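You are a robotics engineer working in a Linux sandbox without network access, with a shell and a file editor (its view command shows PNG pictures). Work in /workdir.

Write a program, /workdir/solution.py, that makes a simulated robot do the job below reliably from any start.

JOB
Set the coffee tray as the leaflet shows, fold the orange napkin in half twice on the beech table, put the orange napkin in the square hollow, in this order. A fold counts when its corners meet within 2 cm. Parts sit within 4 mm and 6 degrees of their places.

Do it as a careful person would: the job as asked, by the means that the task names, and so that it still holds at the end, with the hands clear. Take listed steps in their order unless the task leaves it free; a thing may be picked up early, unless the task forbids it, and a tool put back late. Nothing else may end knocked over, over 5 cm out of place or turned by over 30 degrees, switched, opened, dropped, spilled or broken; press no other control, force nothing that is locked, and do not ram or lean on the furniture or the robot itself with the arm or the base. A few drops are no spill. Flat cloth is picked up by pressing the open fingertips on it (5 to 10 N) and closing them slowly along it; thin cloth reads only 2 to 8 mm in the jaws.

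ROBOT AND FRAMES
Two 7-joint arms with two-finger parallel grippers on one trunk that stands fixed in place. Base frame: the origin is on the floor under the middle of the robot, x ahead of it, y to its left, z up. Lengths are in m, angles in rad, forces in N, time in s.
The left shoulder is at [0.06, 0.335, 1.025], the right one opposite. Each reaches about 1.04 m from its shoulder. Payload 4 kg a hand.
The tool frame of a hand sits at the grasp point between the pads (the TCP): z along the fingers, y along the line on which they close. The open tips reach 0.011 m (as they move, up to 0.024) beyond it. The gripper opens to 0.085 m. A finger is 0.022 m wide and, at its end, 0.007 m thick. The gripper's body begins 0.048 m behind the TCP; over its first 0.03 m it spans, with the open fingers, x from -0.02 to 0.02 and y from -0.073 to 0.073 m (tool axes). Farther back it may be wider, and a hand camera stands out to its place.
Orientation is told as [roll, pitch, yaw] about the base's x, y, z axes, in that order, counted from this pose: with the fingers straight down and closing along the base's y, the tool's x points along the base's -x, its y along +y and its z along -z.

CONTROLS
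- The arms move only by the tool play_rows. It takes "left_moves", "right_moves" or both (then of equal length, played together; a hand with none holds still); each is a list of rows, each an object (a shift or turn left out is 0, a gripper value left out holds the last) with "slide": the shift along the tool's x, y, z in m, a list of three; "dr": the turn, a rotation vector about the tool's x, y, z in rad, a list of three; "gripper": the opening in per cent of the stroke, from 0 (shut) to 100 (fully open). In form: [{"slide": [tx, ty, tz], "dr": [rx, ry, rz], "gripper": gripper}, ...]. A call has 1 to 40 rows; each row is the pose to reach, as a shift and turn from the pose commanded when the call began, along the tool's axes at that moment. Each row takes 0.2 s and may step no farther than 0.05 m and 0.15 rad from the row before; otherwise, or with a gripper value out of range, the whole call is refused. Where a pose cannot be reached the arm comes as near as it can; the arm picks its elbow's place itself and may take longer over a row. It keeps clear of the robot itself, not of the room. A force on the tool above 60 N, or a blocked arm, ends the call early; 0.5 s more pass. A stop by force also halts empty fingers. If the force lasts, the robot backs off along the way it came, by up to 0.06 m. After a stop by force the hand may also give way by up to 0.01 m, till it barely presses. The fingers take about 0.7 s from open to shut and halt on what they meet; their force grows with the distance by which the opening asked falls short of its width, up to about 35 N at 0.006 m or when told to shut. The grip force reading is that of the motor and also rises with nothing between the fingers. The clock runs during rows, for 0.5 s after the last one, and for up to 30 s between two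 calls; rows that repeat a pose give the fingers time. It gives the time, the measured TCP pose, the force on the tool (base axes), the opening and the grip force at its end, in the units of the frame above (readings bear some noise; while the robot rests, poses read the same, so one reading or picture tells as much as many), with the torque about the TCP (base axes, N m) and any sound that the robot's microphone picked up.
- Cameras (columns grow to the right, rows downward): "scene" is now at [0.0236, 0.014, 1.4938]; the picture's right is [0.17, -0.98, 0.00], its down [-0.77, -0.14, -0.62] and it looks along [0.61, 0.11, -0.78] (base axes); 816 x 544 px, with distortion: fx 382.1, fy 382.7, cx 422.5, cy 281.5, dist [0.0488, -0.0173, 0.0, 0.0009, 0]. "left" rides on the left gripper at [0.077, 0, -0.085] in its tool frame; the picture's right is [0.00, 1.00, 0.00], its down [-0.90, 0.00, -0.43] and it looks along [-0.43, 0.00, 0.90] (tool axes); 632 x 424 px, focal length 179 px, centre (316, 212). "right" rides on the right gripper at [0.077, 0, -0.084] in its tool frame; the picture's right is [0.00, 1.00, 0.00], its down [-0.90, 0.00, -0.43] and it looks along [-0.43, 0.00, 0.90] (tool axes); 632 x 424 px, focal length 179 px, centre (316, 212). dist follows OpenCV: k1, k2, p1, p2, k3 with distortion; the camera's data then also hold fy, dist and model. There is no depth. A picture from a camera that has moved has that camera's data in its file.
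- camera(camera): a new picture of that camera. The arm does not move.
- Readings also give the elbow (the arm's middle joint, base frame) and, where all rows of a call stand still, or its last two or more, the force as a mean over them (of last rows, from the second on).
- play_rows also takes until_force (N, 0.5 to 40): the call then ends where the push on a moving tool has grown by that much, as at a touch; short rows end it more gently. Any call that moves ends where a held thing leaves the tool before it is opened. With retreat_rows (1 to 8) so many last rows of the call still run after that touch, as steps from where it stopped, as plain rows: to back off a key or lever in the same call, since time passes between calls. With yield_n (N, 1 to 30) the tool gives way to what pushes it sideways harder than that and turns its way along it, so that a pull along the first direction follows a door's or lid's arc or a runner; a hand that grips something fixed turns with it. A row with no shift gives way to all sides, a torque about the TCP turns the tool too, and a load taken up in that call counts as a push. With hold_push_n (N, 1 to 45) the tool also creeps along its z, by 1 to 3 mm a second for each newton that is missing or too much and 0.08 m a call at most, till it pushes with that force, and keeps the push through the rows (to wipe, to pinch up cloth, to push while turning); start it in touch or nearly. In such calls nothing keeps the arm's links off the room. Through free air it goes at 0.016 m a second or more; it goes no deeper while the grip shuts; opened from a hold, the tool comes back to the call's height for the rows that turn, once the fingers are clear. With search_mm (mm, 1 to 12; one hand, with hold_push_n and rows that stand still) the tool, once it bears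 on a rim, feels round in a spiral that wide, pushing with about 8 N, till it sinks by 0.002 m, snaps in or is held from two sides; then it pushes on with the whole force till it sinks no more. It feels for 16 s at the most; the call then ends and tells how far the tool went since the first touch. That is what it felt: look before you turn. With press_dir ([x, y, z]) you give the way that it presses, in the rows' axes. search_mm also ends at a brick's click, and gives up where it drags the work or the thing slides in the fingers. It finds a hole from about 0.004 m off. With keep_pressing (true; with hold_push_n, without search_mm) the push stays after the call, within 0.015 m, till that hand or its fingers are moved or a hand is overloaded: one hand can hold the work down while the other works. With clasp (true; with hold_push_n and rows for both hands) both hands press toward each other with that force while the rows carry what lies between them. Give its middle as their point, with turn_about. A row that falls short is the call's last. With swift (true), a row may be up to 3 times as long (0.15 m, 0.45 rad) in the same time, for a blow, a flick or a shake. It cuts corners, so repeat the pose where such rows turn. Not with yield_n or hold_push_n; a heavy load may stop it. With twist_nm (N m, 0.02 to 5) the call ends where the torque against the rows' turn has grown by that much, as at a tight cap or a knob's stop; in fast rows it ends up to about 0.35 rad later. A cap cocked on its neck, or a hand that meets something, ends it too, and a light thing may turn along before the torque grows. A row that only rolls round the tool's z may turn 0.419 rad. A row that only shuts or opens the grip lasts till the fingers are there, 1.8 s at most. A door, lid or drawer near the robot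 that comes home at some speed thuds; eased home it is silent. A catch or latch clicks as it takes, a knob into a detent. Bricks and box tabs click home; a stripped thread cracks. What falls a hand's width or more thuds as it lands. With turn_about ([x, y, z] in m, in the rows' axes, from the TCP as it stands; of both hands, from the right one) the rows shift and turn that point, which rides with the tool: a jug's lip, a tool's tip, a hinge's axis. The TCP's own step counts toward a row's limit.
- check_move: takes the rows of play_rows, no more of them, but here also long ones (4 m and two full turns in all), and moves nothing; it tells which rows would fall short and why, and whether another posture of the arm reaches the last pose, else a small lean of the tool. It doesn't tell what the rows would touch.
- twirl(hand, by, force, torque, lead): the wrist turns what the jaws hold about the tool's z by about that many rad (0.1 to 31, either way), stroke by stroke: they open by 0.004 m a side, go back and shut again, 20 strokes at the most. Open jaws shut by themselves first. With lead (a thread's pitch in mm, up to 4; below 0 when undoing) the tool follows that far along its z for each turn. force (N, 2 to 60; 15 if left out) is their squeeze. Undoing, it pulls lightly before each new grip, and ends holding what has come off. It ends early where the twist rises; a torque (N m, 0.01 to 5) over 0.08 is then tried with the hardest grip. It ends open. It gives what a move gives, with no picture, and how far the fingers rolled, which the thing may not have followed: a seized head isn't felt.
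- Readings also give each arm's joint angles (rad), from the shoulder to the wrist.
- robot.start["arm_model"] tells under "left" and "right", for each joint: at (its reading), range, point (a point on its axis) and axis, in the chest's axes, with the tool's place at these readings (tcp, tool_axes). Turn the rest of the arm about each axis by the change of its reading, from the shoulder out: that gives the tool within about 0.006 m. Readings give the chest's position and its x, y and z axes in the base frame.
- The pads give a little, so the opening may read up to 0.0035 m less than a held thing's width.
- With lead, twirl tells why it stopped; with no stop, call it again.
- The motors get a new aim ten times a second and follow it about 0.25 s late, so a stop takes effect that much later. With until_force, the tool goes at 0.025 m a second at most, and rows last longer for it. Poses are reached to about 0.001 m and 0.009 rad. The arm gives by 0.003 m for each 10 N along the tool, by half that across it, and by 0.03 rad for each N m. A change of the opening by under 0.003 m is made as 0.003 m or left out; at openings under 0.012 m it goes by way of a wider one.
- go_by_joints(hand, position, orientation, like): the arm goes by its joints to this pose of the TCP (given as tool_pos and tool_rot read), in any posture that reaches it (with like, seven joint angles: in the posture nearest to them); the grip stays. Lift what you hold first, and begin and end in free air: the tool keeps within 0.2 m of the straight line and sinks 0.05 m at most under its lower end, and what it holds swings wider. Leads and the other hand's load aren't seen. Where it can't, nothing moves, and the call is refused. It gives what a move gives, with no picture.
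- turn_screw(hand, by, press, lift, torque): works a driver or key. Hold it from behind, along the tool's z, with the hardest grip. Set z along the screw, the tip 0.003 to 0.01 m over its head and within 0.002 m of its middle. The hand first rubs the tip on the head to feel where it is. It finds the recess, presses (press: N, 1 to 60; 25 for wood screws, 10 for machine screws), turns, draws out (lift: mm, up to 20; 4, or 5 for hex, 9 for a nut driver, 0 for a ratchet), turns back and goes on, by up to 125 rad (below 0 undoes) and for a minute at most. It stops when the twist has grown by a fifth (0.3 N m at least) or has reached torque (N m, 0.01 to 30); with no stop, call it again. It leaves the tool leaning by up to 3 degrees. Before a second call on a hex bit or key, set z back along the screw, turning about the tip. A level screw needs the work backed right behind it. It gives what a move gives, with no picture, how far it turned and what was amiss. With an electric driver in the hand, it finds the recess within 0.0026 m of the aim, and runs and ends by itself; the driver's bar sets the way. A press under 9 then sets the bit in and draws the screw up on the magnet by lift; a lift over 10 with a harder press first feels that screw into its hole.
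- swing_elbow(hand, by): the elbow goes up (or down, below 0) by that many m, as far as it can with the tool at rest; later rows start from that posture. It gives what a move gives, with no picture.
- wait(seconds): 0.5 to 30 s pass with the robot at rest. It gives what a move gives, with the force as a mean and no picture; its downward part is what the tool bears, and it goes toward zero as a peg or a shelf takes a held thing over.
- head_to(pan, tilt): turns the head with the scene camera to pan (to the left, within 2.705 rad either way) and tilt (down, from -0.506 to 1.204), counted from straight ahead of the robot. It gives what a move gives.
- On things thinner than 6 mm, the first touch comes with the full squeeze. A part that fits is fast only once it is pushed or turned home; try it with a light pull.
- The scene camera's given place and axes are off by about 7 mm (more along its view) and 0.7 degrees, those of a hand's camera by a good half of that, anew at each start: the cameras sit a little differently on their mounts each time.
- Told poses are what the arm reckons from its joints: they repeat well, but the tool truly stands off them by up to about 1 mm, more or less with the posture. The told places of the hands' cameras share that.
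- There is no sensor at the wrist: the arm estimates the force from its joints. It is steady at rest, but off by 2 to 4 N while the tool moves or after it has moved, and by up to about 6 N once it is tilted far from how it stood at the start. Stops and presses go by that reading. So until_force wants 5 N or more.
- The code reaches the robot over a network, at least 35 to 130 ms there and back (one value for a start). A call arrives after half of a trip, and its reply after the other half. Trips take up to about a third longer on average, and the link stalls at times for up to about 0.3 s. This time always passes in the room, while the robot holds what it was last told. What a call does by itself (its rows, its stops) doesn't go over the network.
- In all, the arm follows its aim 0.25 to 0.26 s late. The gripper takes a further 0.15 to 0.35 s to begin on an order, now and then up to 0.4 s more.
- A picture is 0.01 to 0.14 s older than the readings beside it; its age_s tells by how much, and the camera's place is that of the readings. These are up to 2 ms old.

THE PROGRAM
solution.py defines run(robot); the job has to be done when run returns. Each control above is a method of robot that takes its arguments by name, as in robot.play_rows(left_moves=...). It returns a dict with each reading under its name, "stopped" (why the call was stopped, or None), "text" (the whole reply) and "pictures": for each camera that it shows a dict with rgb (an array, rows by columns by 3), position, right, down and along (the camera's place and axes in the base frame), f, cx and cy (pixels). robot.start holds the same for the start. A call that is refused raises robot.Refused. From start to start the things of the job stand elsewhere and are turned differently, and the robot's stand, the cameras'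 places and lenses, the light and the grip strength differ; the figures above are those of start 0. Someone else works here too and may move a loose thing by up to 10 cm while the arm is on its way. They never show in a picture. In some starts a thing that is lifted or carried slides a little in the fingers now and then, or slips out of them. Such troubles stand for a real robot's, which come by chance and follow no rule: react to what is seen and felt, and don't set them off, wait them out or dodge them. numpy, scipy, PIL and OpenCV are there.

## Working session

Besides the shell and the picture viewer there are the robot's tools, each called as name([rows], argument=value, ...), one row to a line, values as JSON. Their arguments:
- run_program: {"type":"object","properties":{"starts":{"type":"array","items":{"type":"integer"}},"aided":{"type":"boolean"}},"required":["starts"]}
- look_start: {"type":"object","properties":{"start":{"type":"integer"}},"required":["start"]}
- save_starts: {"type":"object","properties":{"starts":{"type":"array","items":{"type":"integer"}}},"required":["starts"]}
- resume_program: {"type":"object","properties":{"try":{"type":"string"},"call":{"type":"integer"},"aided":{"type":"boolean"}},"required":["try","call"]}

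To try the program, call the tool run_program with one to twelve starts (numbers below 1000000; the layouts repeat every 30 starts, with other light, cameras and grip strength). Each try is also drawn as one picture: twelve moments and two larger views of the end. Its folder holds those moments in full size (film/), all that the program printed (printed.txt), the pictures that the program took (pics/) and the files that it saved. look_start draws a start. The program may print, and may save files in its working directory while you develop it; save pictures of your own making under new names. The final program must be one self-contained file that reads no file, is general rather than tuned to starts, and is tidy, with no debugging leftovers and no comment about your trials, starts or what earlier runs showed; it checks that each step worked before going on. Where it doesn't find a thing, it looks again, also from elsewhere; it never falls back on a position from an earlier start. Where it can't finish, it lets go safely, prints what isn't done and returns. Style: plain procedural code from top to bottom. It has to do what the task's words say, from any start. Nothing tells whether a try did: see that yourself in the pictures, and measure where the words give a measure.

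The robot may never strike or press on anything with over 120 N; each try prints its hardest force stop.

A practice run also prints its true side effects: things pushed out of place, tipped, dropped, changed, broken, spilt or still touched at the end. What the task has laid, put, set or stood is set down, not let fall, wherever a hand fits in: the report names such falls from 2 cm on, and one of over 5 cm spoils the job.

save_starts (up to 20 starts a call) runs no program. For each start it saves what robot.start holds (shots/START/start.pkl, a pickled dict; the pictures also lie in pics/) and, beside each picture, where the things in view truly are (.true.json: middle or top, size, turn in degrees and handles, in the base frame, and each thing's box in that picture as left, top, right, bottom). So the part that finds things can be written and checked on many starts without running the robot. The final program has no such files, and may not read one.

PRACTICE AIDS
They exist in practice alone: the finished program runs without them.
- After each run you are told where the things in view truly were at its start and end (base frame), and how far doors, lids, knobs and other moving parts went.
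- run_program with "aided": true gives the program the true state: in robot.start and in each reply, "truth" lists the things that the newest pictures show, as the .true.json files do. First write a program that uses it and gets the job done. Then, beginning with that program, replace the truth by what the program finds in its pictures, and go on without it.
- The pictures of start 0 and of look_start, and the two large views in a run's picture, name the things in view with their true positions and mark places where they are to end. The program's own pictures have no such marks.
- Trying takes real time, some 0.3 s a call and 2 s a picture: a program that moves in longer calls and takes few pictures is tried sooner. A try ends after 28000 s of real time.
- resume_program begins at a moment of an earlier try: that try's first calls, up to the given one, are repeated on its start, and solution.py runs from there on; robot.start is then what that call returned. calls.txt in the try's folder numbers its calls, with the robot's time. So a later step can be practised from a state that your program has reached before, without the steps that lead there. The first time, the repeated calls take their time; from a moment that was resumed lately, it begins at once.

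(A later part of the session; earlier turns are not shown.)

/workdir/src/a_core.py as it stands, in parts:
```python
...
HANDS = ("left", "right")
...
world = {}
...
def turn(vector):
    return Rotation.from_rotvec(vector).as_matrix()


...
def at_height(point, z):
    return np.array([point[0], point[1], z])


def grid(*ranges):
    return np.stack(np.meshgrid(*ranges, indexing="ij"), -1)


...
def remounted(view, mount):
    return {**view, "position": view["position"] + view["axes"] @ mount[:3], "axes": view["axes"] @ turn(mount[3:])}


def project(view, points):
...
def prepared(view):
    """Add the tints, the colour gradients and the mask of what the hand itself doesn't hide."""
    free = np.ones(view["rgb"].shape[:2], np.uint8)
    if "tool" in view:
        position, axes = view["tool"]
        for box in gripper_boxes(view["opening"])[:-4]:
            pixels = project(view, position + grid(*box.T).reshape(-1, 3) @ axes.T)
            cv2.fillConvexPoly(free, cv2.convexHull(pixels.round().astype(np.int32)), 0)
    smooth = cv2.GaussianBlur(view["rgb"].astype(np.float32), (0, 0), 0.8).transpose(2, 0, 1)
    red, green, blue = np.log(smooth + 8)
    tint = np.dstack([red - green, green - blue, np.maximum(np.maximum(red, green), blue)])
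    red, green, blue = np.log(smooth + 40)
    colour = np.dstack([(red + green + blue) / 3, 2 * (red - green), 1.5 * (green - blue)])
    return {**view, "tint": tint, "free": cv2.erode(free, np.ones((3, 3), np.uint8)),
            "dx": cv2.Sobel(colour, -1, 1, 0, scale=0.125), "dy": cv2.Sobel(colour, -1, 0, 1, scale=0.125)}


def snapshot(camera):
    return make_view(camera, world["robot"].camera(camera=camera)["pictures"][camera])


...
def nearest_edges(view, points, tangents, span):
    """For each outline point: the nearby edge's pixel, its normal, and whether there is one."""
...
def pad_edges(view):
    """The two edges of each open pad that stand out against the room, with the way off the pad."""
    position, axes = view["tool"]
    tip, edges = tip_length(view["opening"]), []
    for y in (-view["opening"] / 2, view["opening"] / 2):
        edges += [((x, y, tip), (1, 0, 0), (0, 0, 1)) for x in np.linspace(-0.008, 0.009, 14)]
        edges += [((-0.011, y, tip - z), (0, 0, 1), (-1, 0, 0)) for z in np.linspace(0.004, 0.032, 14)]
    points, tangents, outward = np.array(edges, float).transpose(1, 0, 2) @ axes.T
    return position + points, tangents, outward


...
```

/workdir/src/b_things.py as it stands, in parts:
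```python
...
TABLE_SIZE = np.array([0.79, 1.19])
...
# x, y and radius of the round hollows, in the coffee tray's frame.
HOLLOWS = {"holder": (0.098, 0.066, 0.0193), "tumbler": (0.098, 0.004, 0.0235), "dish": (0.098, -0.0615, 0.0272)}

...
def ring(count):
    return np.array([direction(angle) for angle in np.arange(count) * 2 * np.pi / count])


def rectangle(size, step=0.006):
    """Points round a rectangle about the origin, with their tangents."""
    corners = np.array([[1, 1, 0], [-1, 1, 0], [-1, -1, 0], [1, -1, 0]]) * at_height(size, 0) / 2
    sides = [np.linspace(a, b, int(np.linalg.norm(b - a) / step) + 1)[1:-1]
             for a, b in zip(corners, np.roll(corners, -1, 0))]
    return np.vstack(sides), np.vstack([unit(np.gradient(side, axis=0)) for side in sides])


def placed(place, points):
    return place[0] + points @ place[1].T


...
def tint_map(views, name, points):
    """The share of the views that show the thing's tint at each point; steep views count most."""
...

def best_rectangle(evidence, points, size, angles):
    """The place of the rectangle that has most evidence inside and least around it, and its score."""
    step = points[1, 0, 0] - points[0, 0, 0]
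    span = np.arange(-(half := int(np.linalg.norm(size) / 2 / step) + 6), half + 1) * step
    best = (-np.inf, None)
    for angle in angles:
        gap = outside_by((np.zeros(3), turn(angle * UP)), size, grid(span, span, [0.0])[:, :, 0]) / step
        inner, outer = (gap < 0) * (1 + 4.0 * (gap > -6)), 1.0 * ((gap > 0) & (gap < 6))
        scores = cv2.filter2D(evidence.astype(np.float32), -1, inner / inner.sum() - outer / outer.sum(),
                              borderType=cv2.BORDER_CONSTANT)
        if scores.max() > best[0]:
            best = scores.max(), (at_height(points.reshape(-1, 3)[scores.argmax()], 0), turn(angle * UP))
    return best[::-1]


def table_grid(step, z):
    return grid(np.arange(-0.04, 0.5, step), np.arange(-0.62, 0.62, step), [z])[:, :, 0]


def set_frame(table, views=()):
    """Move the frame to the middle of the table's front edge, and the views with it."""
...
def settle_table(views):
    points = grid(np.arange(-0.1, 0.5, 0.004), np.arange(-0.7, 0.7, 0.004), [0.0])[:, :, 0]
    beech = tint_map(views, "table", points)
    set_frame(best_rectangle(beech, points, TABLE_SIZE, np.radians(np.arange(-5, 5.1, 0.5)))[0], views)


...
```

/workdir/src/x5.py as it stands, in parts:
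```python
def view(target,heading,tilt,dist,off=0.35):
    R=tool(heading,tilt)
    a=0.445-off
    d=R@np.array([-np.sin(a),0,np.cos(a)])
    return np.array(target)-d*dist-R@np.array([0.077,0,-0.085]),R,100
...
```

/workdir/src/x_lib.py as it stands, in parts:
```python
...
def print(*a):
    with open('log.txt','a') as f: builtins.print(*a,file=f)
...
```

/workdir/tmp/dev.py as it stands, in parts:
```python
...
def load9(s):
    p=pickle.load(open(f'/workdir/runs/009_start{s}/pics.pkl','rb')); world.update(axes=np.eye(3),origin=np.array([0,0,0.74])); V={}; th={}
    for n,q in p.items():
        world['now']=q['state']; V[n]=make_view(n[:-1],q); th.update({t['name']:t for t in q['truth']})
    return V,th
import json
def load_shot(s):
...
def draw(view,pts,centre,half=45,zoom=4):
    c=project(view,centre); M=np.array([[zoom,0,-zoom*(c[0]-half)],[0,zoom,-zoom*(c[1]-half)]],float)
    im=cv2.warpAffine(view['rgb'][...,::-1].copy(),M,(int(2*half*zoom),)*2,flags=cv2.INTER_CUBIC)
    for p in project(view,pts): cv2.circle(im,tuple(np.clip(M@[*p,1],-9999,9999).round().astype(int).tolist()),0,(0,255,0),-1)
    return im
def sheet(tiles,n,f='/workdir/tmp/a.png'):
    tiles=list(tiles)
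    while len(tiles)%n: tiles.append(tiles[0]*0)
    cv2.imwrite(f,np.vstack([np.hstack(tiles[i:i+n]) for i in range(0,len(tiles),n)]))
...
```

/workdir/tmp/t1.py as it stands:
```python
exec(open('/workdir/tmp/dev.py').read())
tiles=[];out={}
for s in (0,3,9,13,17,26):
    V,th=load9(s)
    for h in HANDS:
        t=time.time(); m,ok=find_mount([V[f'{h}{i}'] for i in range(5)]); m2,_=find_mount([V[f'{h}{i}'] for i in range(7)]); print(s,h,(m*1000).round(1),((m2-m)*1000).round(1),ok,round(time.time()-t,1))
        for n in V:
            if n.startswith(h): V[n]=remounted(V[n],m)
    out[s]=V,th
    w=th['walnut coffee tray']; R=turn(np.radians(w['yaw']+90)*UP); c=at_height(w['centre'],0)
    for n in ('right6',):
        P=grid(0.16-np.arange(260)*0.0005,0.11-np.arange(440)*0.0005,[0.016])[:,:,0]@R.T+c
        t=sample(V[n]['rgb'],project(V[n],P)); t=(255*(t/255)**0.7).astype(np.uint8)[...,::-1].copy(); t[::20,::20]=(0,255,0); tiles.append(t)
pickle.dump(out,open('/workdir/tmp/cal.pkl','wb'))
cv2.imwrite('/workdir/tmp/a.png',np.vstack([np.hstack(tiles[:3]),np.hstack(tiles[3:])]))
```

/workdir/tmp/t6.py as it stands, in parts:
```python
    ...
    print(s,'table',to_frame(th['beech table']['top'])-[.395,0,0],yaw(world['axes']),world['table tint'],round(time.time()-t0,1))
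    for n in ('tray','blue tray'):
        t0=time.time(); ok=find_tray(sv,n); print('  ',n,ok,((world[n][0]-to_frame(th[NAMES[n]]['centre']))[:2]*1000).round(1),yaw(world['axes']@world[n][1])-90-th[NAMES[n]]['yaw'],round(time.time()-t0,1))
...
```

View /workdir/tmp/a.png

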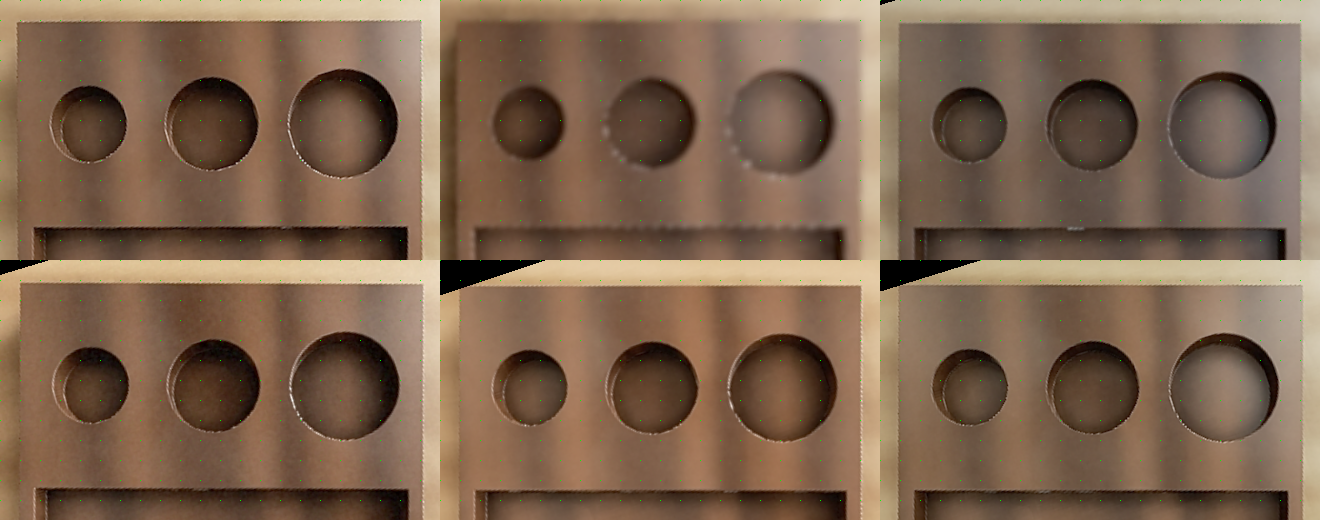

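```bash
cd /workdir && cat > tmp/t7.py <<'EOF'
exec(open('/workdir/tmp/dev.py').read())
D=pickle.load(open('/workdir/tmp/cal.pkl','rb')); world['set']=[]
def outl(eye,q):
    points, tangents = rectangle(TRAY_SIZE+q[9:11])
    if len(points)!=len(rectangle(TRAY_SIZE)[0]) or True:
        points,tangents=rectangle(TRAY_SIZE); points=points*at_height(1+q[9:11]/TRAY_SIZE,1)
    facing = (np.cross(tangents, UP) * (eye - points)).sum(1) > 0
    sq = rectangle(SQUARE_SIZE)
    pieces = [(points + TRAY_TOP * UP * ~facing[:, None], tangents),(sq[0]*at_height(1+q[11:13]/SQUARE_SIZE,1) + at_height(SQUARE_MIDDLE, TRAY_TOP)+[q[13],0,0], sq[1])]
    pieces += [([x, y, TRAY_TOP] + radius * ring(48), np.cross(UP, ring(48))) for (x, y, radius) in np.array(list(HOLLOWS.values()))+q[:9].reshape(3,3)]
    return [np.vstack(column) for column in zip(*pieces)]
for s,(V,th) in D.items():
    vs=[prepared(V[f'right{i}']) for i in range(1,7)]; w=th['walnut coffee tray']; P0=at_height(w['centre'],0),turn(np.radians(w['yaw']+90)*UP)
    x=np.zeros(9+14)
    def pl(x): return P0[0]+[x[6],x[7],0],turn(x[8]*UP)@P0[1]
    for span in (3,2,1.5,1.5):
        M=[]
        for v in vs:
            eye=(v['position']-P0[0])@P0[1]; p,t=outl(eye,x[9:]); M.append((v,eye,*nearest_edges(remounted(v,x[:6]),placed(pl(x),p),t@P0[1].T,span)))
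        f=lambda x:np.concatenate([((project(remounted(v,x[:6]),placed(pl(x),outl(eye,x[9:])[0]))-e)*n).sum(1)[ok] for v,eye,e,n,ok in M])
        r=least_squares(f,x,loss='cauchy',f_scale=span/3,x_scale=0.01); x=r.x
    print(s,'mount',(x[:6]*1000).round(1),'tray',(x[6:9]*1000).round(1),'holl',(x[9:18]*1000).round(1),'size',(x[18:]*1000).round(1),np.median(abs(r.fun)).round(2))
EOF
python3 tmp/t7.py
```

```text
0 mount [-0.6  0.2 -1.3  0.1  0.7  1.3] tray [0.4 0.7 1.8] holl [ 0.6 -0.  -0.5  0.5 -0.2 -0.5  0.4 -1.1 -0.2] size [-0.  -0.3  0.1 -0.5  0.2] 0.24
3 mount [ 0.9 -0.1 -1.  -0.5 -5.1  3.2] tray [ 0.7 -0.  -3. ] holl [ 0.1 -0.2 -1.3  0.  -0.1 -1.3 -0.1 -0.2 -0.6] size [-1.3 -2.   1.1 -2.4 -0.9] 0.25
9 mount [-0.7  0.5 -1.9  0.1  0.3 -1.4] tray [-0.3  1.2  0.8] holl [ 0.5 -0.1 -0.6  0.3 -0.2 -0.7  0.2 -1.  -0.3] size [-0.2 -0.5  0.  -0.8  0.2] 0.25
13 mount [ 0.2  0.6 -1.2  1.2  1.1 -0.7] tray [-0.2 -0.4 -2.4] holl [ 0.3 -0.5 -0.6  0.3 -0.6 -0.7  0.3 -1.5 -0.4] size [-0.6 -0.8 -0.2  1.8  0.2] 0.25
17 mount [ 1.3  0.8 -1.5  1.9 -1.6 -3.2] tray [-1.3 -0.6  2.9] holl [ 0.5 -0.3 -0.6  0.3 -0.4 -0.7  0.4 -1.2 -0.5] size [-0.5 -1.  -0.1 -0.9  0.2] 0.25
26 mount [ 0.  -0.2 -1.5  0.3  1.3 -0.6] tray [-0.8 -0.1  0.9] holl [ 0.5 -0.1 -0.4  0.4 -0.2 -0.4  0.4 -1.  -0.1] size [ 0.2 -0.   0.3 -0.   0.2] 0.25
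```

```bash
cd /workdir && python3 - <<'EOF'
s=open('src/a_core.py').read()
a=s.index('    red, green, blue = np.log(smooth + 40)'); b=s.index('def snapshot')
s=s[:a]+'''    red, green, blue = smooth
    colour = np.dstack([(red + green + blue) / 3, 2 * (red - green), 1.5 * (green - blue)])
    level = cv2.GaussianBlur(colour[..., 0], (0, 0), 8)[..., None] + 40
    dx, dy = (cv2.Sobel(colour, -1, *order, scale=0.125) / level for order in ((1, 0), (0, 1)))
    return {**view, "tint": tint, "dx": dx, "dy": dy, "free": cv2.erode(free, np.ones((3, 3), np.uint8))}


'''+s[b:]
open('src/a_core.py','w').write(s)
s=open('src/b_things.py').read()
s=s.replace('{"holder": (0.098, 0.066, 0.0193), "tumbler": (0.098, 0.004, 0.0235), "dish": (0.098, -0.0615, 0.0272)}','{"holder": (0.0984, 0.066, 0.019), "tumbler": (0.0984, 0.004, 0.023), "dish": (0.0984, -0.0625, 0.027)}')
s=s.replace('''    points = grid(np.arange(-0.1, 0.5, 0.004), np.arange(-0.7, 0.7, 0.004), [0.0])[:, :, 0]
    beech = tint_map(views, "table", points)
    set_frame(best_rectangle(beech, points, TABLE_SIZE, np.radians(np.arange(-5, 5.1, 0.5)))[0], views)''','''    points = grid(np.arange(-0.1, 0.5, 0.004), np.arange(-0.7, 0.7, 0.004), [0.0])[:, :, 0]
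    near = np.linalg.norm(points - [TABLE_SIZE[0] / 2, 0, 0], axis=-1) < 0.1
    angles = np.radians(np.arange(-5, 5.1, 0.5))
    set_frame(best_rectangle(tint_map(views, "table", points), points, TABLE_SIZE, angles, near)[0], views)''')
s=s.replace('def best_rectangle(evidence, points, size, angles):','def best_rectangle(evidence, points, size, angles, allowed=True):')
s=s.replace('''                              borderType=cv2.BORDER_CONSTANT)''','''                              borderType=cv2.BORDER_CONSTANT) * allowed''')
open('src/b_things.py','w').write(s)
EOF
python3 tmp/t1.py; python3 tmp/t7.py; python3 tmp/t6.py
```

```text
0 left [ 1.1 -2.3 -0.1  6.  -4.6  7.6] [ 1.1 -1.  -1.4 -3.  -0.6 -2.3] True 1.6
0 right [ 0.5 -0.3 -9.5  4.6 -1.9  5.6] [-0.   1.1 -0.4  0.8 -0.2  0.7] True 0.9
3 left [1.8 3.1 4.3 4.4 2.4 2.4] [ 2.  -2.   0.1 -1.2 -0.5 -0.1] True 2.3
3 right [-0.6 -2.3 -8.9  1.7  4.7 -2.4] [-0.8  0.5  0.   2.2  0.4  1.8] True 1.4
9 left [-3.3  1.4 10.1  0.2 -0.5 -3.2] [ 0.7 -0.9 -0.6 -0.8 -0.  -2. ] True 1.2
9 right [ 1.9 -1.1 -7.1 -1.4 -0.   5.2] [ 0.1  1.4  0.2  1.3  0.1 -0.8] True 1.1
13 left [ 3.4 -1.4  4.8 -6.2 -3.4  6.7] [-0.7  2.8  0.2  3.3  0.7 -2.5] True 1.9
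13 right [-2.9  0.6 -1.6  9.8 -6.3  4.9] [ 0.2 -0.1 -0.1 -0.1 -0.1  0.1] True 1.1
17 left [ 5.8  3.2 -5.6  0.6 -5.  -7. ] [-1.7  0.3  0.6  0.1  0.2  1.6] True 1.2
17 right [-1.8  1.  -1.8 -1.1 10.9 -0.7] [ 0.7  0.  -0.3  0.1 -0.2 -1.6] True 0.9
26 left [ 1.3  0.4  4.7  1.4 -1.7 -3.1] [ 0.3  1.3 -0.1  1.4 -0.1  0.4] True 1.2
26 right [ -0.3   3.3  -0.4   4.2  -0.9 -11.7] [ 0.  -0.6  0.1 -0.2 -0.1 -0.2] True 0.9
0 mount [-0.6  0.1 -1.  -0.2  0.9  0.5] tray [0.5 0.5 2.5] holl [ 0.2 -0.1 -0.1  0.1 -0.2  0.1  0.  -0.   0.1] size [ 0.  -0.4  0.3 -0.4  0.2] 0.24
3 mount [ 0.9  0.2 -1.   0.4 -4.1  1.2] tray [ 0.5 -0.5 -1.5] holl [-0.3  0.1 -0.7 -0.2  0.  -0.5 -0.2  0.5 -0.3] size [-0.3 -1.7 -0.4 -1.3  0. ] 0.25
9 mount [-0.8  0.5 -1.4  0.1  0.6 -2.3] tray [-0.3  1.1  1.2] holl [ 0.1 -0.1 -0.2 -0.1 -0.2 -0.1 -0.2  0.   0. ] size [-0.1 -0.5  0.2 -0.5  0.2] 0.25
13 mount [ 0.2  0.3 -1.   0.7  1.5 -2.5] tray [-0.2 -0.6 -1.6] holl [-0.  -0.5 -0.2 -0.1 -0.6 -0.1 -0.  -0.5 -0.1] size [-0.3 -0.8 -0.1  2.2  0.3] 0.25
17 mount [ 1.3  0.8 -1.2  1.8 -1.5 -4.1] tray [-1.3 -0.8  3.7] holl [ 0.1 -0.3 -0.2 -0.1 -0.3 -0.1 -0.1 -0.1 -0.2] size [-0.4 -1.2  0.  -1.1  0.2] 0.25
26 mount [ 0.1 -0.2 -1.1  0.3  1.3 -1.1] tray [-0.7 -0.2  1.4] holl [ 0.2 -0.1  0.   0.  -0.2  0.2  0.  -0.1  0.2] size [0.3 0.  0.5 0.2 0.2] 0.25
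0 table [ 0.003 -0.002  0.   ] 0.0 {'left': array([0.197 , 0.3241, 5.2333], dtype=float32), 'right': array([0.1631, 0.311 , 5.3413], dtype=float32)} 0.3
   tray True [0.5 0.4] 0.09999999999999432 0.4
   blue tray True [-1.1 -0.1] 1.0 0.2
     single [([0.9, 0.5], 0.92), ([0.9, 0.2], 0.95), ([0.4, 0.2], 0.86), ([-0.1, 0.6], 0.71), ([1.1, -0.1], 0.82), ([0.3, -0.4], 0.85)]
   holder 0.49 [-1.   0.9] 0.5 [([-1.8, 0.2], 0.34), ([-1.4, 1.6], 0.51)]
   cup 0.79 [-0.6  0.4] 0.5 [([-0.5, -1.0], 0.81), ([-0.6, 1.7], 0.69)]
   dome 0.57 [-0.6 -0.1] 0.4 [([-1.4, -0.5], 0.61), ([-1.7, -1.9], 0.24)]
   tumbler 0.75 [-1.9 -0.6] 0.4 [([-3.1, -0.8], 0.48), ([-2.5, 0.8], 0.69)]
   dish 0.44 [-0.4  0.2] 0.5 [([-1.9, -1.9], 0.47), ([-2.1, 0.4], 0.52)]
   sweet 0.79 [-0.4 -1.4] 0.4 [([-0.1, -3.9], 0.72), ([0.2, -0.4], 0.78)]
   lid 0.78 [-1.  -0.1] 0.4 [([-0.8, -0.2], 0.75), ([-1.1, 0.6], 0.85)]
3 table [ 0.0077 -0.0064  0.    ] -45.0 {'left': array([0.2305, 0.3378, 5.2079], dtype=float32), 'right': array([0.2383, 0.3643, 5.2955], dtype=float32)} 0.3
   tray True [0.5 1.3] 0.09999999999999432 0.4
   blue tray True [-1.5 -2.4] 0.0 0.2
     single [([1.0, 1.7], 0.74), ([1.2, 0.5], 0.63), ([1.6, 1.5], 0.71), ([1.5, 1.3], 0.77), ([0.7, -0.7], 0.63), ([0.6, -0.4], 0.62)]
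   holder 0.67 [-0.  -0.9] 0.5 [([-0.4, 2.2], 0.6), ([-0.4, 2.5], 0.66)]
   cup 0.8 [-0.7 -0.1] 0.5 [([-0.4, 2.0], 0.87), ([-0.4, 1.9], 0.85)]
   dome 0.54 [ 1.8 -0.8] 0.4 [([1.1, 1.1], 0.51), ([0.5, 1.7], 0.49)]
   tumbler 0.51 [ 1.  -0.5] 0.4 [([0.9, 3.5], 0.62), ([0.5, 3.6], 0.63)]
   dish 0.6 [ 4.3 -0.2] 0.5 [([3.4, -0.4], 0.02), ([1.4, 4.2], 0.44)]
   sweet 0.85 [ 0.3 -0.5] 0.4 [([0.6, 1.2], 0.92), ([0.4, 1.3], 0.97)]
   lid 0.73 [0.9 0.1] 0.4 [([-0.2, 2.4], 0.83), ([-0.4, 2.8], 0.77)]
9 table [0.005 0.    0.   ] -0.1 {'left': array([0.1383, 0.2466, 5.2583], dtype=float32), 'right': array([0.1064, 0.2209, 5.2448], dtype=float32)} 0.3
   tray True [-0.2  0.8] -0.09999999999999432 0.4
   blue tray True [-1.4  0.3] 0.9000000000000057 0.3
     single [([0.3, 1.3], 0.79), ([0.5, 0.6], 0.81), ([-0.1, 0.5], 0.92), ([-1.3, 0.8], 0.73), ([0.5, 0.4], 0.7), ([-0.6, -0.4], 0.58)]
   holder 0.53 [-0.3 -0.4] 0.5 [([-0.3, -0.3], 0.61), ([-1.8, 0.6], 0.86)]
   cup 0.69 [-0.5 -0.3] 0.5 [([0.1, -1.0], 0.81), ([-0.7, 0.7], 0.8)]
   dome 0.5 [-0.1 -0.7] 0.4 [([0.4, -1.1], 0.59), ([-1.1, -0.1], 0.51)]
   tumbler 0.62 [-1.2 -0.7] 0.4 [([-0.9, -0.7], 0.58), ([-1.8, 0.2], 0.76)]
   dish 0.57 [-1.4 -1.4] 0.5 [([-0.6, -1.5], 0.52), ([-1.2, -0.8], 0.55)]
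   sweet 0.64 [ 0.2 -0.9] 0.4 [([0.3, -2.9], 0.0), ([-0.3, -0.3], 0.71)]
   lid 0.58 [-0.  -0.6] 0.4 [([0.4, 0.2], 0.68), ([-0.9, -0.2], 1.0)]
13 table [ 0.0068 -0.0034  0.    ] -0.1 {'left': array([0.2109, 0.3204, 5.3376], dtype=float32), 'right': array([0.1832, 0.3115, 5.3528], dtype=float32)} 0.3
   tray True [-0.4 -0.9] -0.29999999999999716 0.4
   blue tray True [-1.4  3.7] 0.9000000000000057 0.2
     single [([0.3, -1.2], 0.79), ([0.2, -1.6], 0.78), ([-0.6, -0.6], 0.73), ([-0.7, -0.1], 0.69), ([-0.3, -0.8], 0.83), ([-1.0, -0.8], 0.56)]
   holder 0.59 [-0.1  3. ] 0.5 [([0.7, -1.2], 0.74), ([1.4, 1.0], 0.88)]
   cup 0.76 [-1.2  3.1] 0.5 [([1.7, -1.8], 0.6), ([1.7, 0.9], 0.72)]
   dome 0.57 [-0.5  3.2] 0.4 [([1.6, -0.8], 0.63), ([1.1, 0.2], 0.52)]
   tumbler 0.48 [-3.   3.6] 0.4 [([0.4, -0.6], 0.74), ([1.3, 1.3], 0.86)]
   dish 0.57 [-1.6  1.4] 0.5 [([0.6, -1.7], 0.66), ([1.4, -0.5], 0.46)]
   sweet 0.69 [-0.9  3. ] 0.4 [([1.2, -2.0], 0.73), ([2.2, 0.7], 0.82)]
   lid 0.64 [-0.5  2.5] 0.4 [([1.4, -0.3], 0.74), ([1.5, -0.5], 0.82)]
17 table [0.0046 0.0001 0.    ] -0.3 {'left': array([0.209 , 0.3422, 5.2722], dtype=float32), 'right': array([0.2104, 0.3583, 5.3711], dtype=float32)} 0.3Traceback (most recent call last):
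  File "/workdir/tmp/t6.py", line 13, in <module>
    t0=time.time(); ok=find_tray(sv,n); print('  ',n,ok,((world[n][0]-to_frame(th[NAMES[n]]['centre']))[:2]*1000).round(1),yaw(world['axes']@world[n][1])-90-th[NAMES[n]]['yaw'],round(time.time()-t0,1))
                                                          ~~~~~^^^
KeyError: 'tray'
```

View /workdir/tmp/a.png

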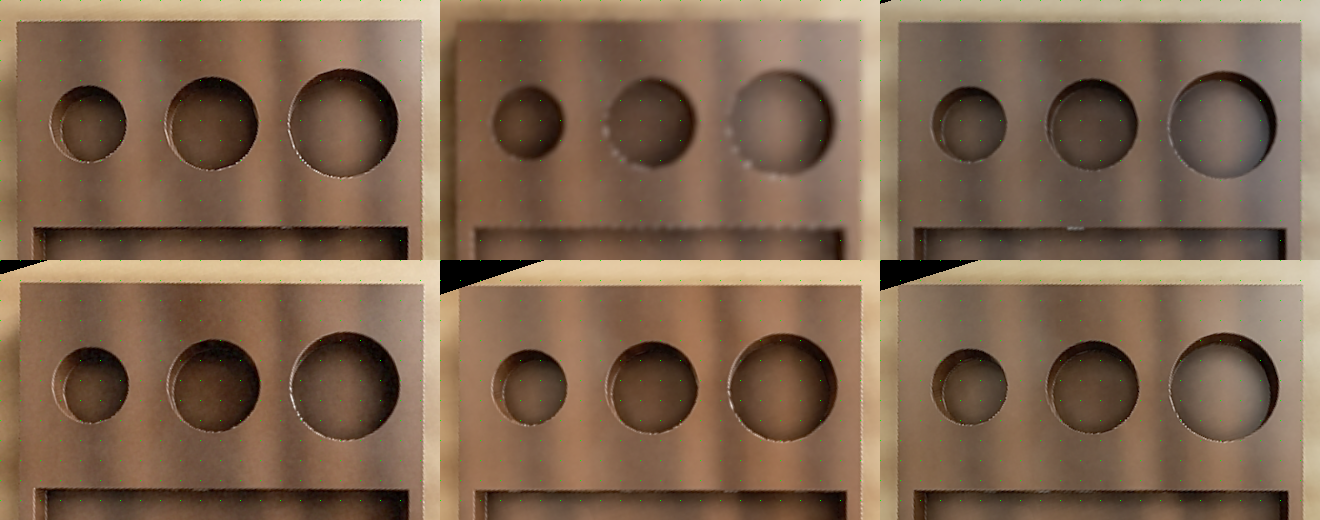

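```bash
cd /workdir && cat > tmp/t8.py <<'EOF'
exec(open('/workdir/tmp/dev.py').read())
D=pickle.load(open('/workdir/tmp/cal.pkl','rb')); tiles=[]
for s,h in ((13,'left'),(3,'left'),(0,'left'),(26,'right'),(0,'right'),(17,'right')):
    V=D[s][0]; vs=[V[f'{h}{i}'] for i in range(5)]; b={**vs[-1],'rgb':(255*(np.mean([v['rgb'] for v in vs],0)/255)**0.7).astype(np.uint8)}
    print([v['opening'] for v in vs],[((v['position']-v['tool'][0])@v['tool'][1]*1000).round(1).tolist() for v in vs])
    p=pad_edges(b)[0]
    for q in (p[:28],p[28:]): tiles.append(draw(b,p,q.mean(0),40,5))
sheet(tiles,4)
EOF
python3 tmp/t8.py
```

```text
[0.0853, 0.0853, 0.0853, 0.0853, 0.0853] [[76.0, 5.0, -78.9], [76.5, 4.7, -78.8], [76.7, 4.5, -79.0], [77.0, 4.7, -79.0], [74.0, 1.5, -79.5]]
[0.0853, 0.0853, 0.0853, 0.0853, 0.0853] [[71.9, 3.4, -81.2], [73.0, 3.0, -81.3], [72.7, 3.2, -81.8], [73.1, 3.2, -81.3], [72.4, 3.3, -81.0]]
[0.0851, 0.0851, 0.0851, 0.0851, 0.0851] [[80.0, 0.9, -83.2], [80.1, 0.2, -83.3], [79.0, -0.0, -83.4], [77.9, 0.9, -83.4], [78.8, 1.7, -84.5]]
[0.0851, 0.0851, 0.0851, 0.0851, 0.0851] [[73.7, -0.8, -86.2], [73.6, -1.0, -85.8], [72.8, 0.0, -85.7], [74.0, 0.9, -86.0], [74.3, 0.4, -85.7]]
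[0.0851, 0.0851, 0.0851, 0.0851, 0.0851] [[80.9, 1.0, -92.7], [81.8, 1.0, -92.6], [81.7, 0.6, -92.0], [82.0, -0.5, -92.9], [80.9, 0.2, -93.0]]
[0.0851, 0.0851, 0.0851, 0.0851, 0.0851] [[77.8, -2.2, -86.5], [77.6, -2.6, -86.7], [75.4, -2.2, -86.8], [75.9, -1.5, -86.3], [75.9, -1.0, -86.9]]
```

View /workdir/tmp/a.png

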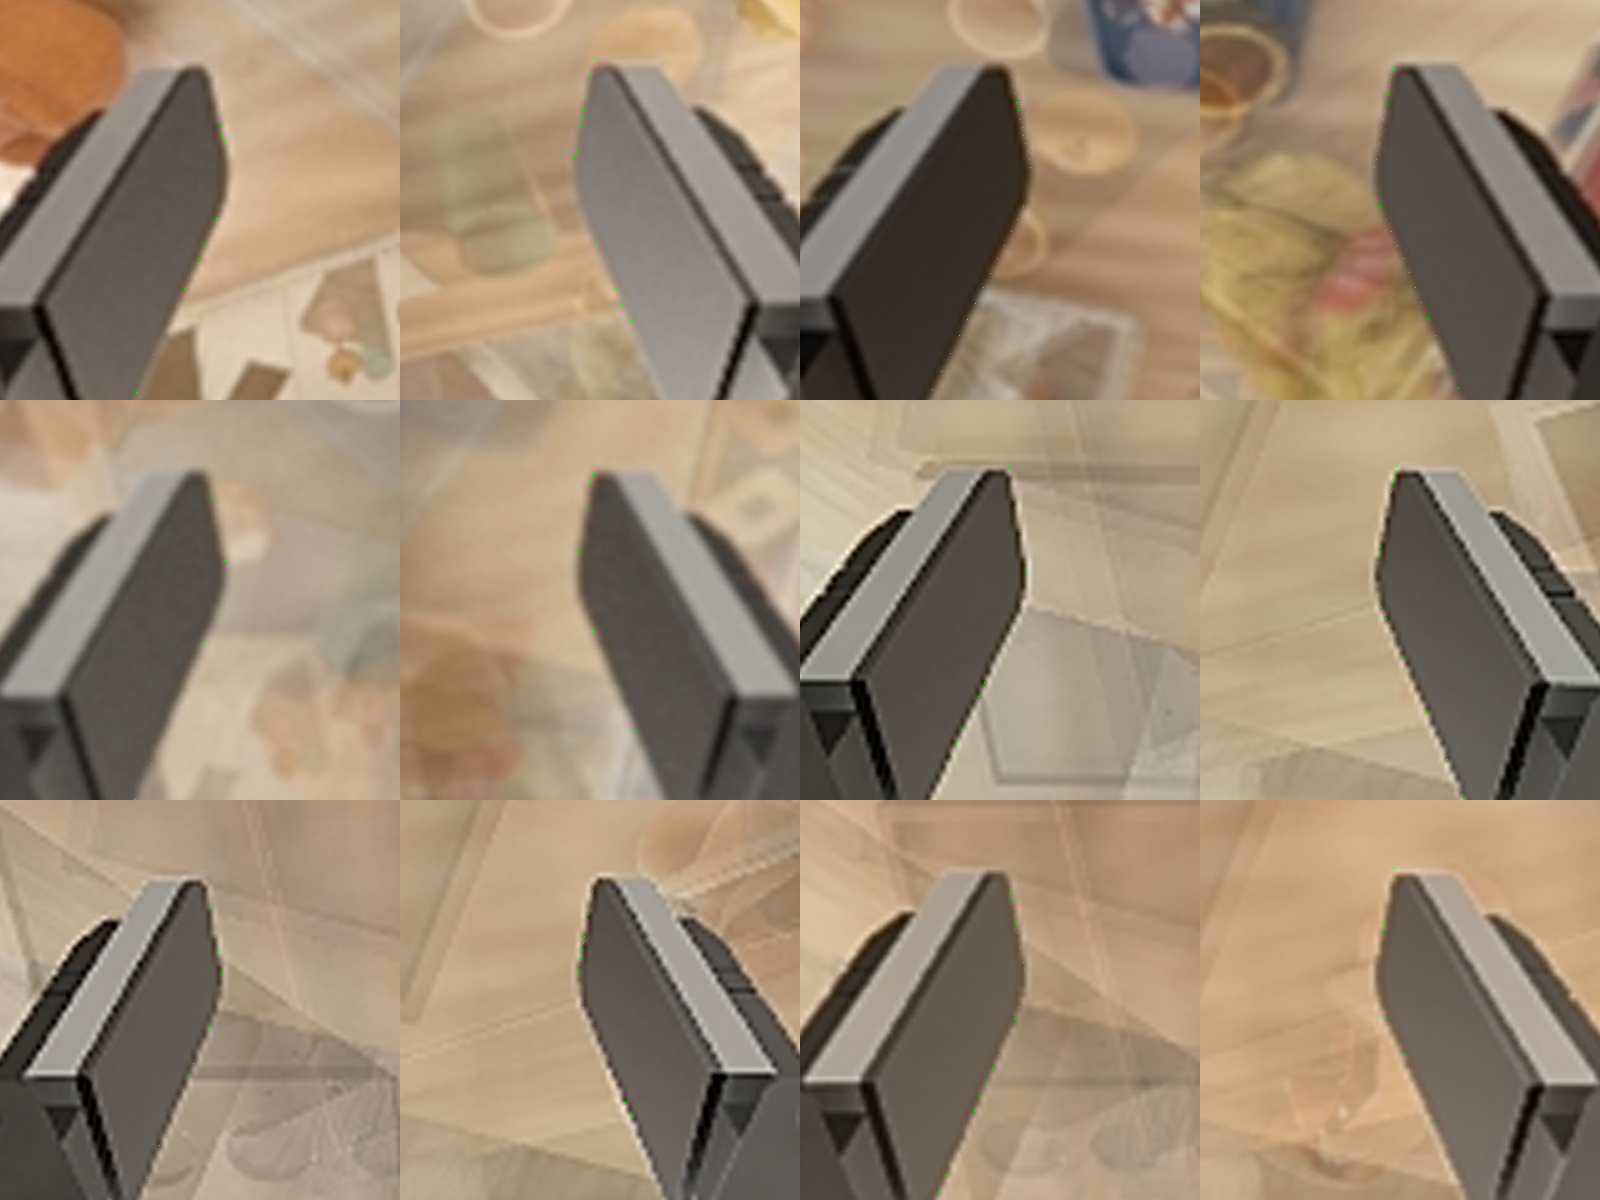

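```bash
cd /workdir && python3 - <<'EOF'
s=open('tmp/dev.py').read()
s=s.replace("    return V,th\n","""    for h in HANDS:
        v0=V[h+'0']; A=v0['axes'].T@v0['tool'][1]; b=v0['axes'].T@(v0['tool'][0]-v0['position'])
        for n,v in V.items():
            if n.startswith(h): v['tool']=v['position']+v['axes']@b,v['axes']@A
    return V,th
""",1)
open('tmp/dev.py','w').write(s)
s=open('src/a_core.py').read()
s=s.replace('''def snapshot(camera):
''','''def snapshot(camera):
    world["now"] = world["robot"].wait(seconds=0.5)
''')
s=s.replace('''for y in (-view["opening"] / 2, view["opening"] / 2):''','''for y in np.array([-1, 1]) * (view["opening"] / 2 + 0.0003):''')
open('src/a_core.py','w').write(s)
s=open('tmp/t6.py').read()
s=s.replace("    for n in ('tray','blue tray'):","    G=table_grid(0.003,0.012); T2.append((255*np.dstack([tint_map(sv,n,G) for n in ('blue tray','tray','napkin')])).astype(np.uint8)[::-1,::-1]); sheet(T2,3,'/workdir/tmp/b.png')\n    for n in ('tray','blue tray'):").replace("tiles=[]","tiles=[];T2=[]")
open('tmp/t6.py','w').write(s)
EOF
python3 tmp/t1.py; python3 tmp/t7.py | cut -c1-70; python3 tmp/t6.py > tmp/o.txt 2>&1
```

```text
0 left [ 1.4 -1.1 -1.6  7.4 -4.5  6.5] [-0.1 -0.3  0.  -0.7  0.4 -0.7] True 1.6
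0 right [ -0.6  -0.7 -10.6   3.6  -1.3   6.8] [ 0.1  0.2 -0.1  0.9 -0.3 -0.2] True 1.0
3 left [2.  2.3 3.5 3.8 3.5 1.7] [-0.2 -0.  -0.1  0.2  1.  -0.9] True 2.4
3 right [ 0.5 -2.8 -9.7  0.6  3.1 -2.3] [ 0.   0.2 -0.   1.1 -0.6  0.1] True 1.3
9 left [-0.8  3.   9.6  1.9 -1.1 -6.2] [ 0.  -0.1  0.  -0.1 -0.2 -0.2] True 1.2
9 right [ 0.1 -0.6 -7.4 -1.2  0.8  6.3] [-0.  -0.  -0.1  0.2  0.1 -0.4] True 1.1
13 left [-0.4  0.5  4.2 -5.9  1.3  4.8] [ 0.3  0.   0.1  0.2 -2.1  0.4] True 1.9
13 right [-1.4 -0.5 -2.4  8.4 -6.  -3. ] [ 0.   0.2  0.1  0.2 -0.4  1. ] True 1.2
17 left [ 5.6  0.9 -6.7 -3.1 -5.9 -3.5] [-0.1  0.2 -0.   1.3  0.5 -1.8] True 1.3
17 right [-0.2  2.5 -2.1  0.8  9.8 -1.5] [-0.  -0.1 -0.1 -0.3  0.1 -0.1] True 1.1
26 left [-0.8  0.9  3.5  1.3 -1.4  1.6] [-0.1  0.  -0.  -0.1  0.5 -1.3] True 1.3
26 right [  0.6   2.8  -1.2   3.5  -0.6 -14.4] [ 0.1  0.  -0.1  0.4 -0.4  0.9] True 0.9
0 mount [ 0.5  0.5  0.1  0.9  0.2 -0.5] tray [0.5 0.5 2.4] holl [ 0.2 
3 mount [-0.2  0.7 -0.2  1.6 -2.4  0.9] tray [ 0.5 -0.5 -1.3] holl [-0
9 mount [ 0.9 -0.1 -1.2 -0.1 -0.1 -3.6] tray [-0.3  1.1  1.3] holl [ 0
13 mount [-1.3  1.5 -0.2  2.   1.3  5.2] tray [-0.2 -0.6 -1.5] holl [-
17 mount [-0.2 -0.6 -0.9 -0.1 -0.7 -2.6] tray [-1.3 -0.8  2.9] holl [ 
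26 mount [-0.7  0.2 -0.4  0.9  1.   1.6] tray [-0.7 -0.2  1.4] holl [ 
```

View /workdir/tmp/b.png

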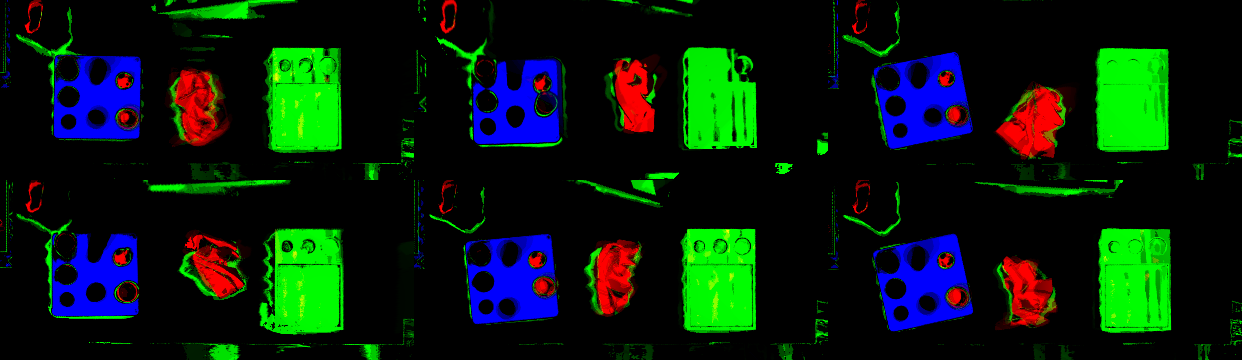

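```bash
cd /workdir && grep -v single tmp/o.txt | cut -c1-90
```

```text
0 table [ 0.007 -0.002  0.   ] 0.0 {'left': array([0.1986, 0.3248, 5.2335], dtype=float32)
   tray True [0.4 0.8] 0.09999999999999432 0.4
   blue tray True [-2.1 -0.1] 1.0 0.2
   holder 0.53 [-1.6 -0.5] 0.5 [([-2.3, 0.2], 0.56), ([0.7, -2.2], 0.42)]
   cup 0.65 [-1.1  0.2] 0.5 [([-1.3, -0.3], 0.73), ([-1.9, 0.6], 0.71)]
   dome 0.6 [-0.5 -0.9] 0.4 [([-1.5, -0.5], 0.74), ([-2.5, -1.5], 0.41)]
   tumbler 0.7 [-1.3 -0.7] 0.4 [([-3.1, -0.3], 0.67), ([-2.3, -0.5], 0.8)]
   dish 0.58 [-1.   0.3] 0.5 [([-2.2, -0.3], 0.51), ([-2.2, -0.0], 0.6)]
   sweet 0.68 [-0.9 -1.2] 0.4 [([-1.2, -2.9], 0.73), ([-1.0, -1.0], 0.78)]
   lid 0.59 [-1.   0.1] 0.4 [([-1.8, 0.9], 0.68), ([-1.5, 0.1], 0.59)]
3 table [ 0.0077 -0.0064  0.    ] -45.0 {'left': array([0.2318, 0.3392, 5.2071], dtype=flo
   tray True [0.7 1.4] 0.09999999999999432 0.4
   blue tray True [-1.5 -2.4] 0.0 0.2
   holder 0.66 [-0.7 -0.6] 0.5 [([-0.0, 1.4], 0.64), ([-0.3, 1.5], 0.7)]
   cup 0.79 [-1.5  0.3] 0.5 [([-0.6, 1.2], 0.81), ([-0.5, 1.2], 0.82)]
   dome NOT FOUND 0.34375
   tumbler 0.55 [-0.1 -0. ] 0.4 [([0.3, 2.7], 0.63), ([-0.1, 2.5], 0.63)]
   dish 0.64 [3.7 0.5] 0.5 [([3.9, 1.0], 0.24), ([3.3, 4.4], 0.44)]
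   sweet 0.85 [-0.6 -0.1] 0.4 [([0.3, 0.8], 0.95), ([0.2, 0.9], 0.99)]
   lid 0.69 [-0.   0.7] 0.4 [([-0.5, 2.0], 0.79), ([-0.3, 2.2], 0.78)]
9 table [0.005 0.    0.   ] -0.1 {'left': array([0.1383, 0.2457, 5.2582], dtype=float32), 
   tray True [-0.7  1.3] -0.20000000000000284 0.4
   blue tray True [-1.4 -2.7] 0.9000000000000057 0.2
   holder 0.61 [-0.6 -3.8] 0.5 [([-2.2, -2.3], 0.69), ([-1.7, -2.7], 0.79)]
   cup 0.56 [-0.3 -2.6] 0.5 [([-2.1, -2.8], 0.78), ([-0.9, -2.2], 0.79)]
   dome 0.48 [-0.4 -2.1] 0.4 [([-1.4, -2.5], 0.6), ([-0.9, -3.0], 0.52)]
   tumbler 0.64 [-0.6 -2.4] 0.4 [([-2.7, -1.8], 0.77), ([-1.8, -2.4], 0.92)]
   dish 0.45 [-0.9 -2.6] 0.5 [([-3.0, -2.5], 0.62), ([-1.6, -3.2], 0.68)]
   sweet 0.64 [-0.6 -3.7] 0.3 [([-2.2, -4.5], 0.12), ([-1.1, -3.1], 0.75)]
   lid 0.63 [-0.6 -2.1] 0.3 [([-2.0, -1.0], 0.74), ([-1.3, -2.8], 0.98)]
13 table [ 0.0066 -0.0075  0.    ] 0.4 {'left': array([0.2102, 0.3216, 5.339 ], dtype=floa
   tray True [ 0.1 -0.6] 0.09999999999999432 0.4
   blue tray True [-1.1  3.1] -0.5999999999999943 0.2
   holder 0.59 [-0.1 -0.5] 0.5 [([0.0, 2.3], 0.82), ([-0.8, 1.0], 0.61)]
   cup 0.75 [-1.5 -0.1] 0.4 [([0.7, 1.6], 0.61), ([-1.1, 2.7], 0.62)]
   dome 0.41 [0.3 3.4] 0.4 [([0.8, 2.7], 0.66), ([-0.1, 1.6], 0.62)]
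   tumbler 0.37 [0.7 3.2] 0.4 [([-0.7, 3.2], 0.76), ([-0.6, 3.4], 0.94)]
   dish 0.42 [2.1 0.9] 0.5 [([-0.8, 1.5], 0.55), ([-1.2, 2.3], 0.57)]
   sweet 0.62 [-1.4  0.4] 0.3 [([-0.0, 1.1], 0.74), ([-0.7, 2.7], 0.81)]
   lid 0.53 [-0.6  0.4] 0.4 [([0.1, 2.9], 0.74), ([-1.1, 1.8], 0.74)]
17 table [0.0046 0.0001 0.    ] -0.3 {'left': array([0.2085, 0.3413, 5.2737], dtype=float3
   tray True [-1.2 -1.3] -0.20000000000000284 0.4
   blue tray True [0.9 0.7] 0.7000000000000028 0.2
   holder 0.69 [ 2.6 -2.3] 0.5 [([2.7, -1.9], 0.83), ([2.5, -2.9], 0.74)]
   cup 0.64 [ 2.7 -1.2] 0.4 [([1.3, -1.9], 0.69), ([2.2, -1.2], 0.68)]
   dome 0.5 [ 3.1 -1.5] 0.4 [([3.4, -1.5], 0.67), ([3.0, -1.9], 0.47)]
   tumbler 0.74 [ 3.1 -1.4] 0.4 [([3.0, -1.2], 0.94), ([3.2, -2.1], 0.98)]
   dish 0.65 [ 3.5 -1.1] 0.5 [([3.5, -0.8], 0.64), ([3.5, -1.8], 0.7)]
   sweet 0.83 [ 3.  -0.8] 0.4 [([-6.0, -9.8], 0.0), ([2.9, -1.2], 0.79)]
   lid 0.72 [ 2.6 -0.7] 0.4 [([2.6, 0.5], 0.75), ([2.7, -1.5], 0.97)]
26 table [ 0.003  -0.0042  0.    ] -0.2 {'left': array([0.2145, 0.3529, 5.2994], dtype=flo
   tray True [-0.5 -0.5] 0.09999999999999432 0.4
   blue tray True [1.  1.9] -0.20000000000000284 0.2
   holder 0.59 [1.1 2.7] 0.5 [([1.4, 3.1], 0.73), ([0.1, 2.7], 0.76)]
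   cup 0.68 [1.  2.4] 0.4 [([1.6, 2.4], 0.73), ([0.4, 3.7], 0.67)]
   dome 0.42 [1.8 2.4] 0.4 [([2.5, 3.2], 0.54), ([-0.1, 1.9], 0.36)]
   tumbler 0.71 [1.1 2.3] 0.4 [([2.1, 4.0], 0.59), ([0.6, 2.5], 0.96)]
   dish 0.64 [1.  2.8] 0.5 [([1.8, 4.1], 0.64), ([0.7, 3.2], 0.76)]
   sweet 0.66 [1.4 2.7] 0.3 [([5.1, -2.1], 0.0), ([0.9, 3.3], 0.82)]
   lid 0.43 [0.8 2.8] 0.4 [([1.2, 5.3], 0.63), ([0.2, 2.6], 0.59)]
```

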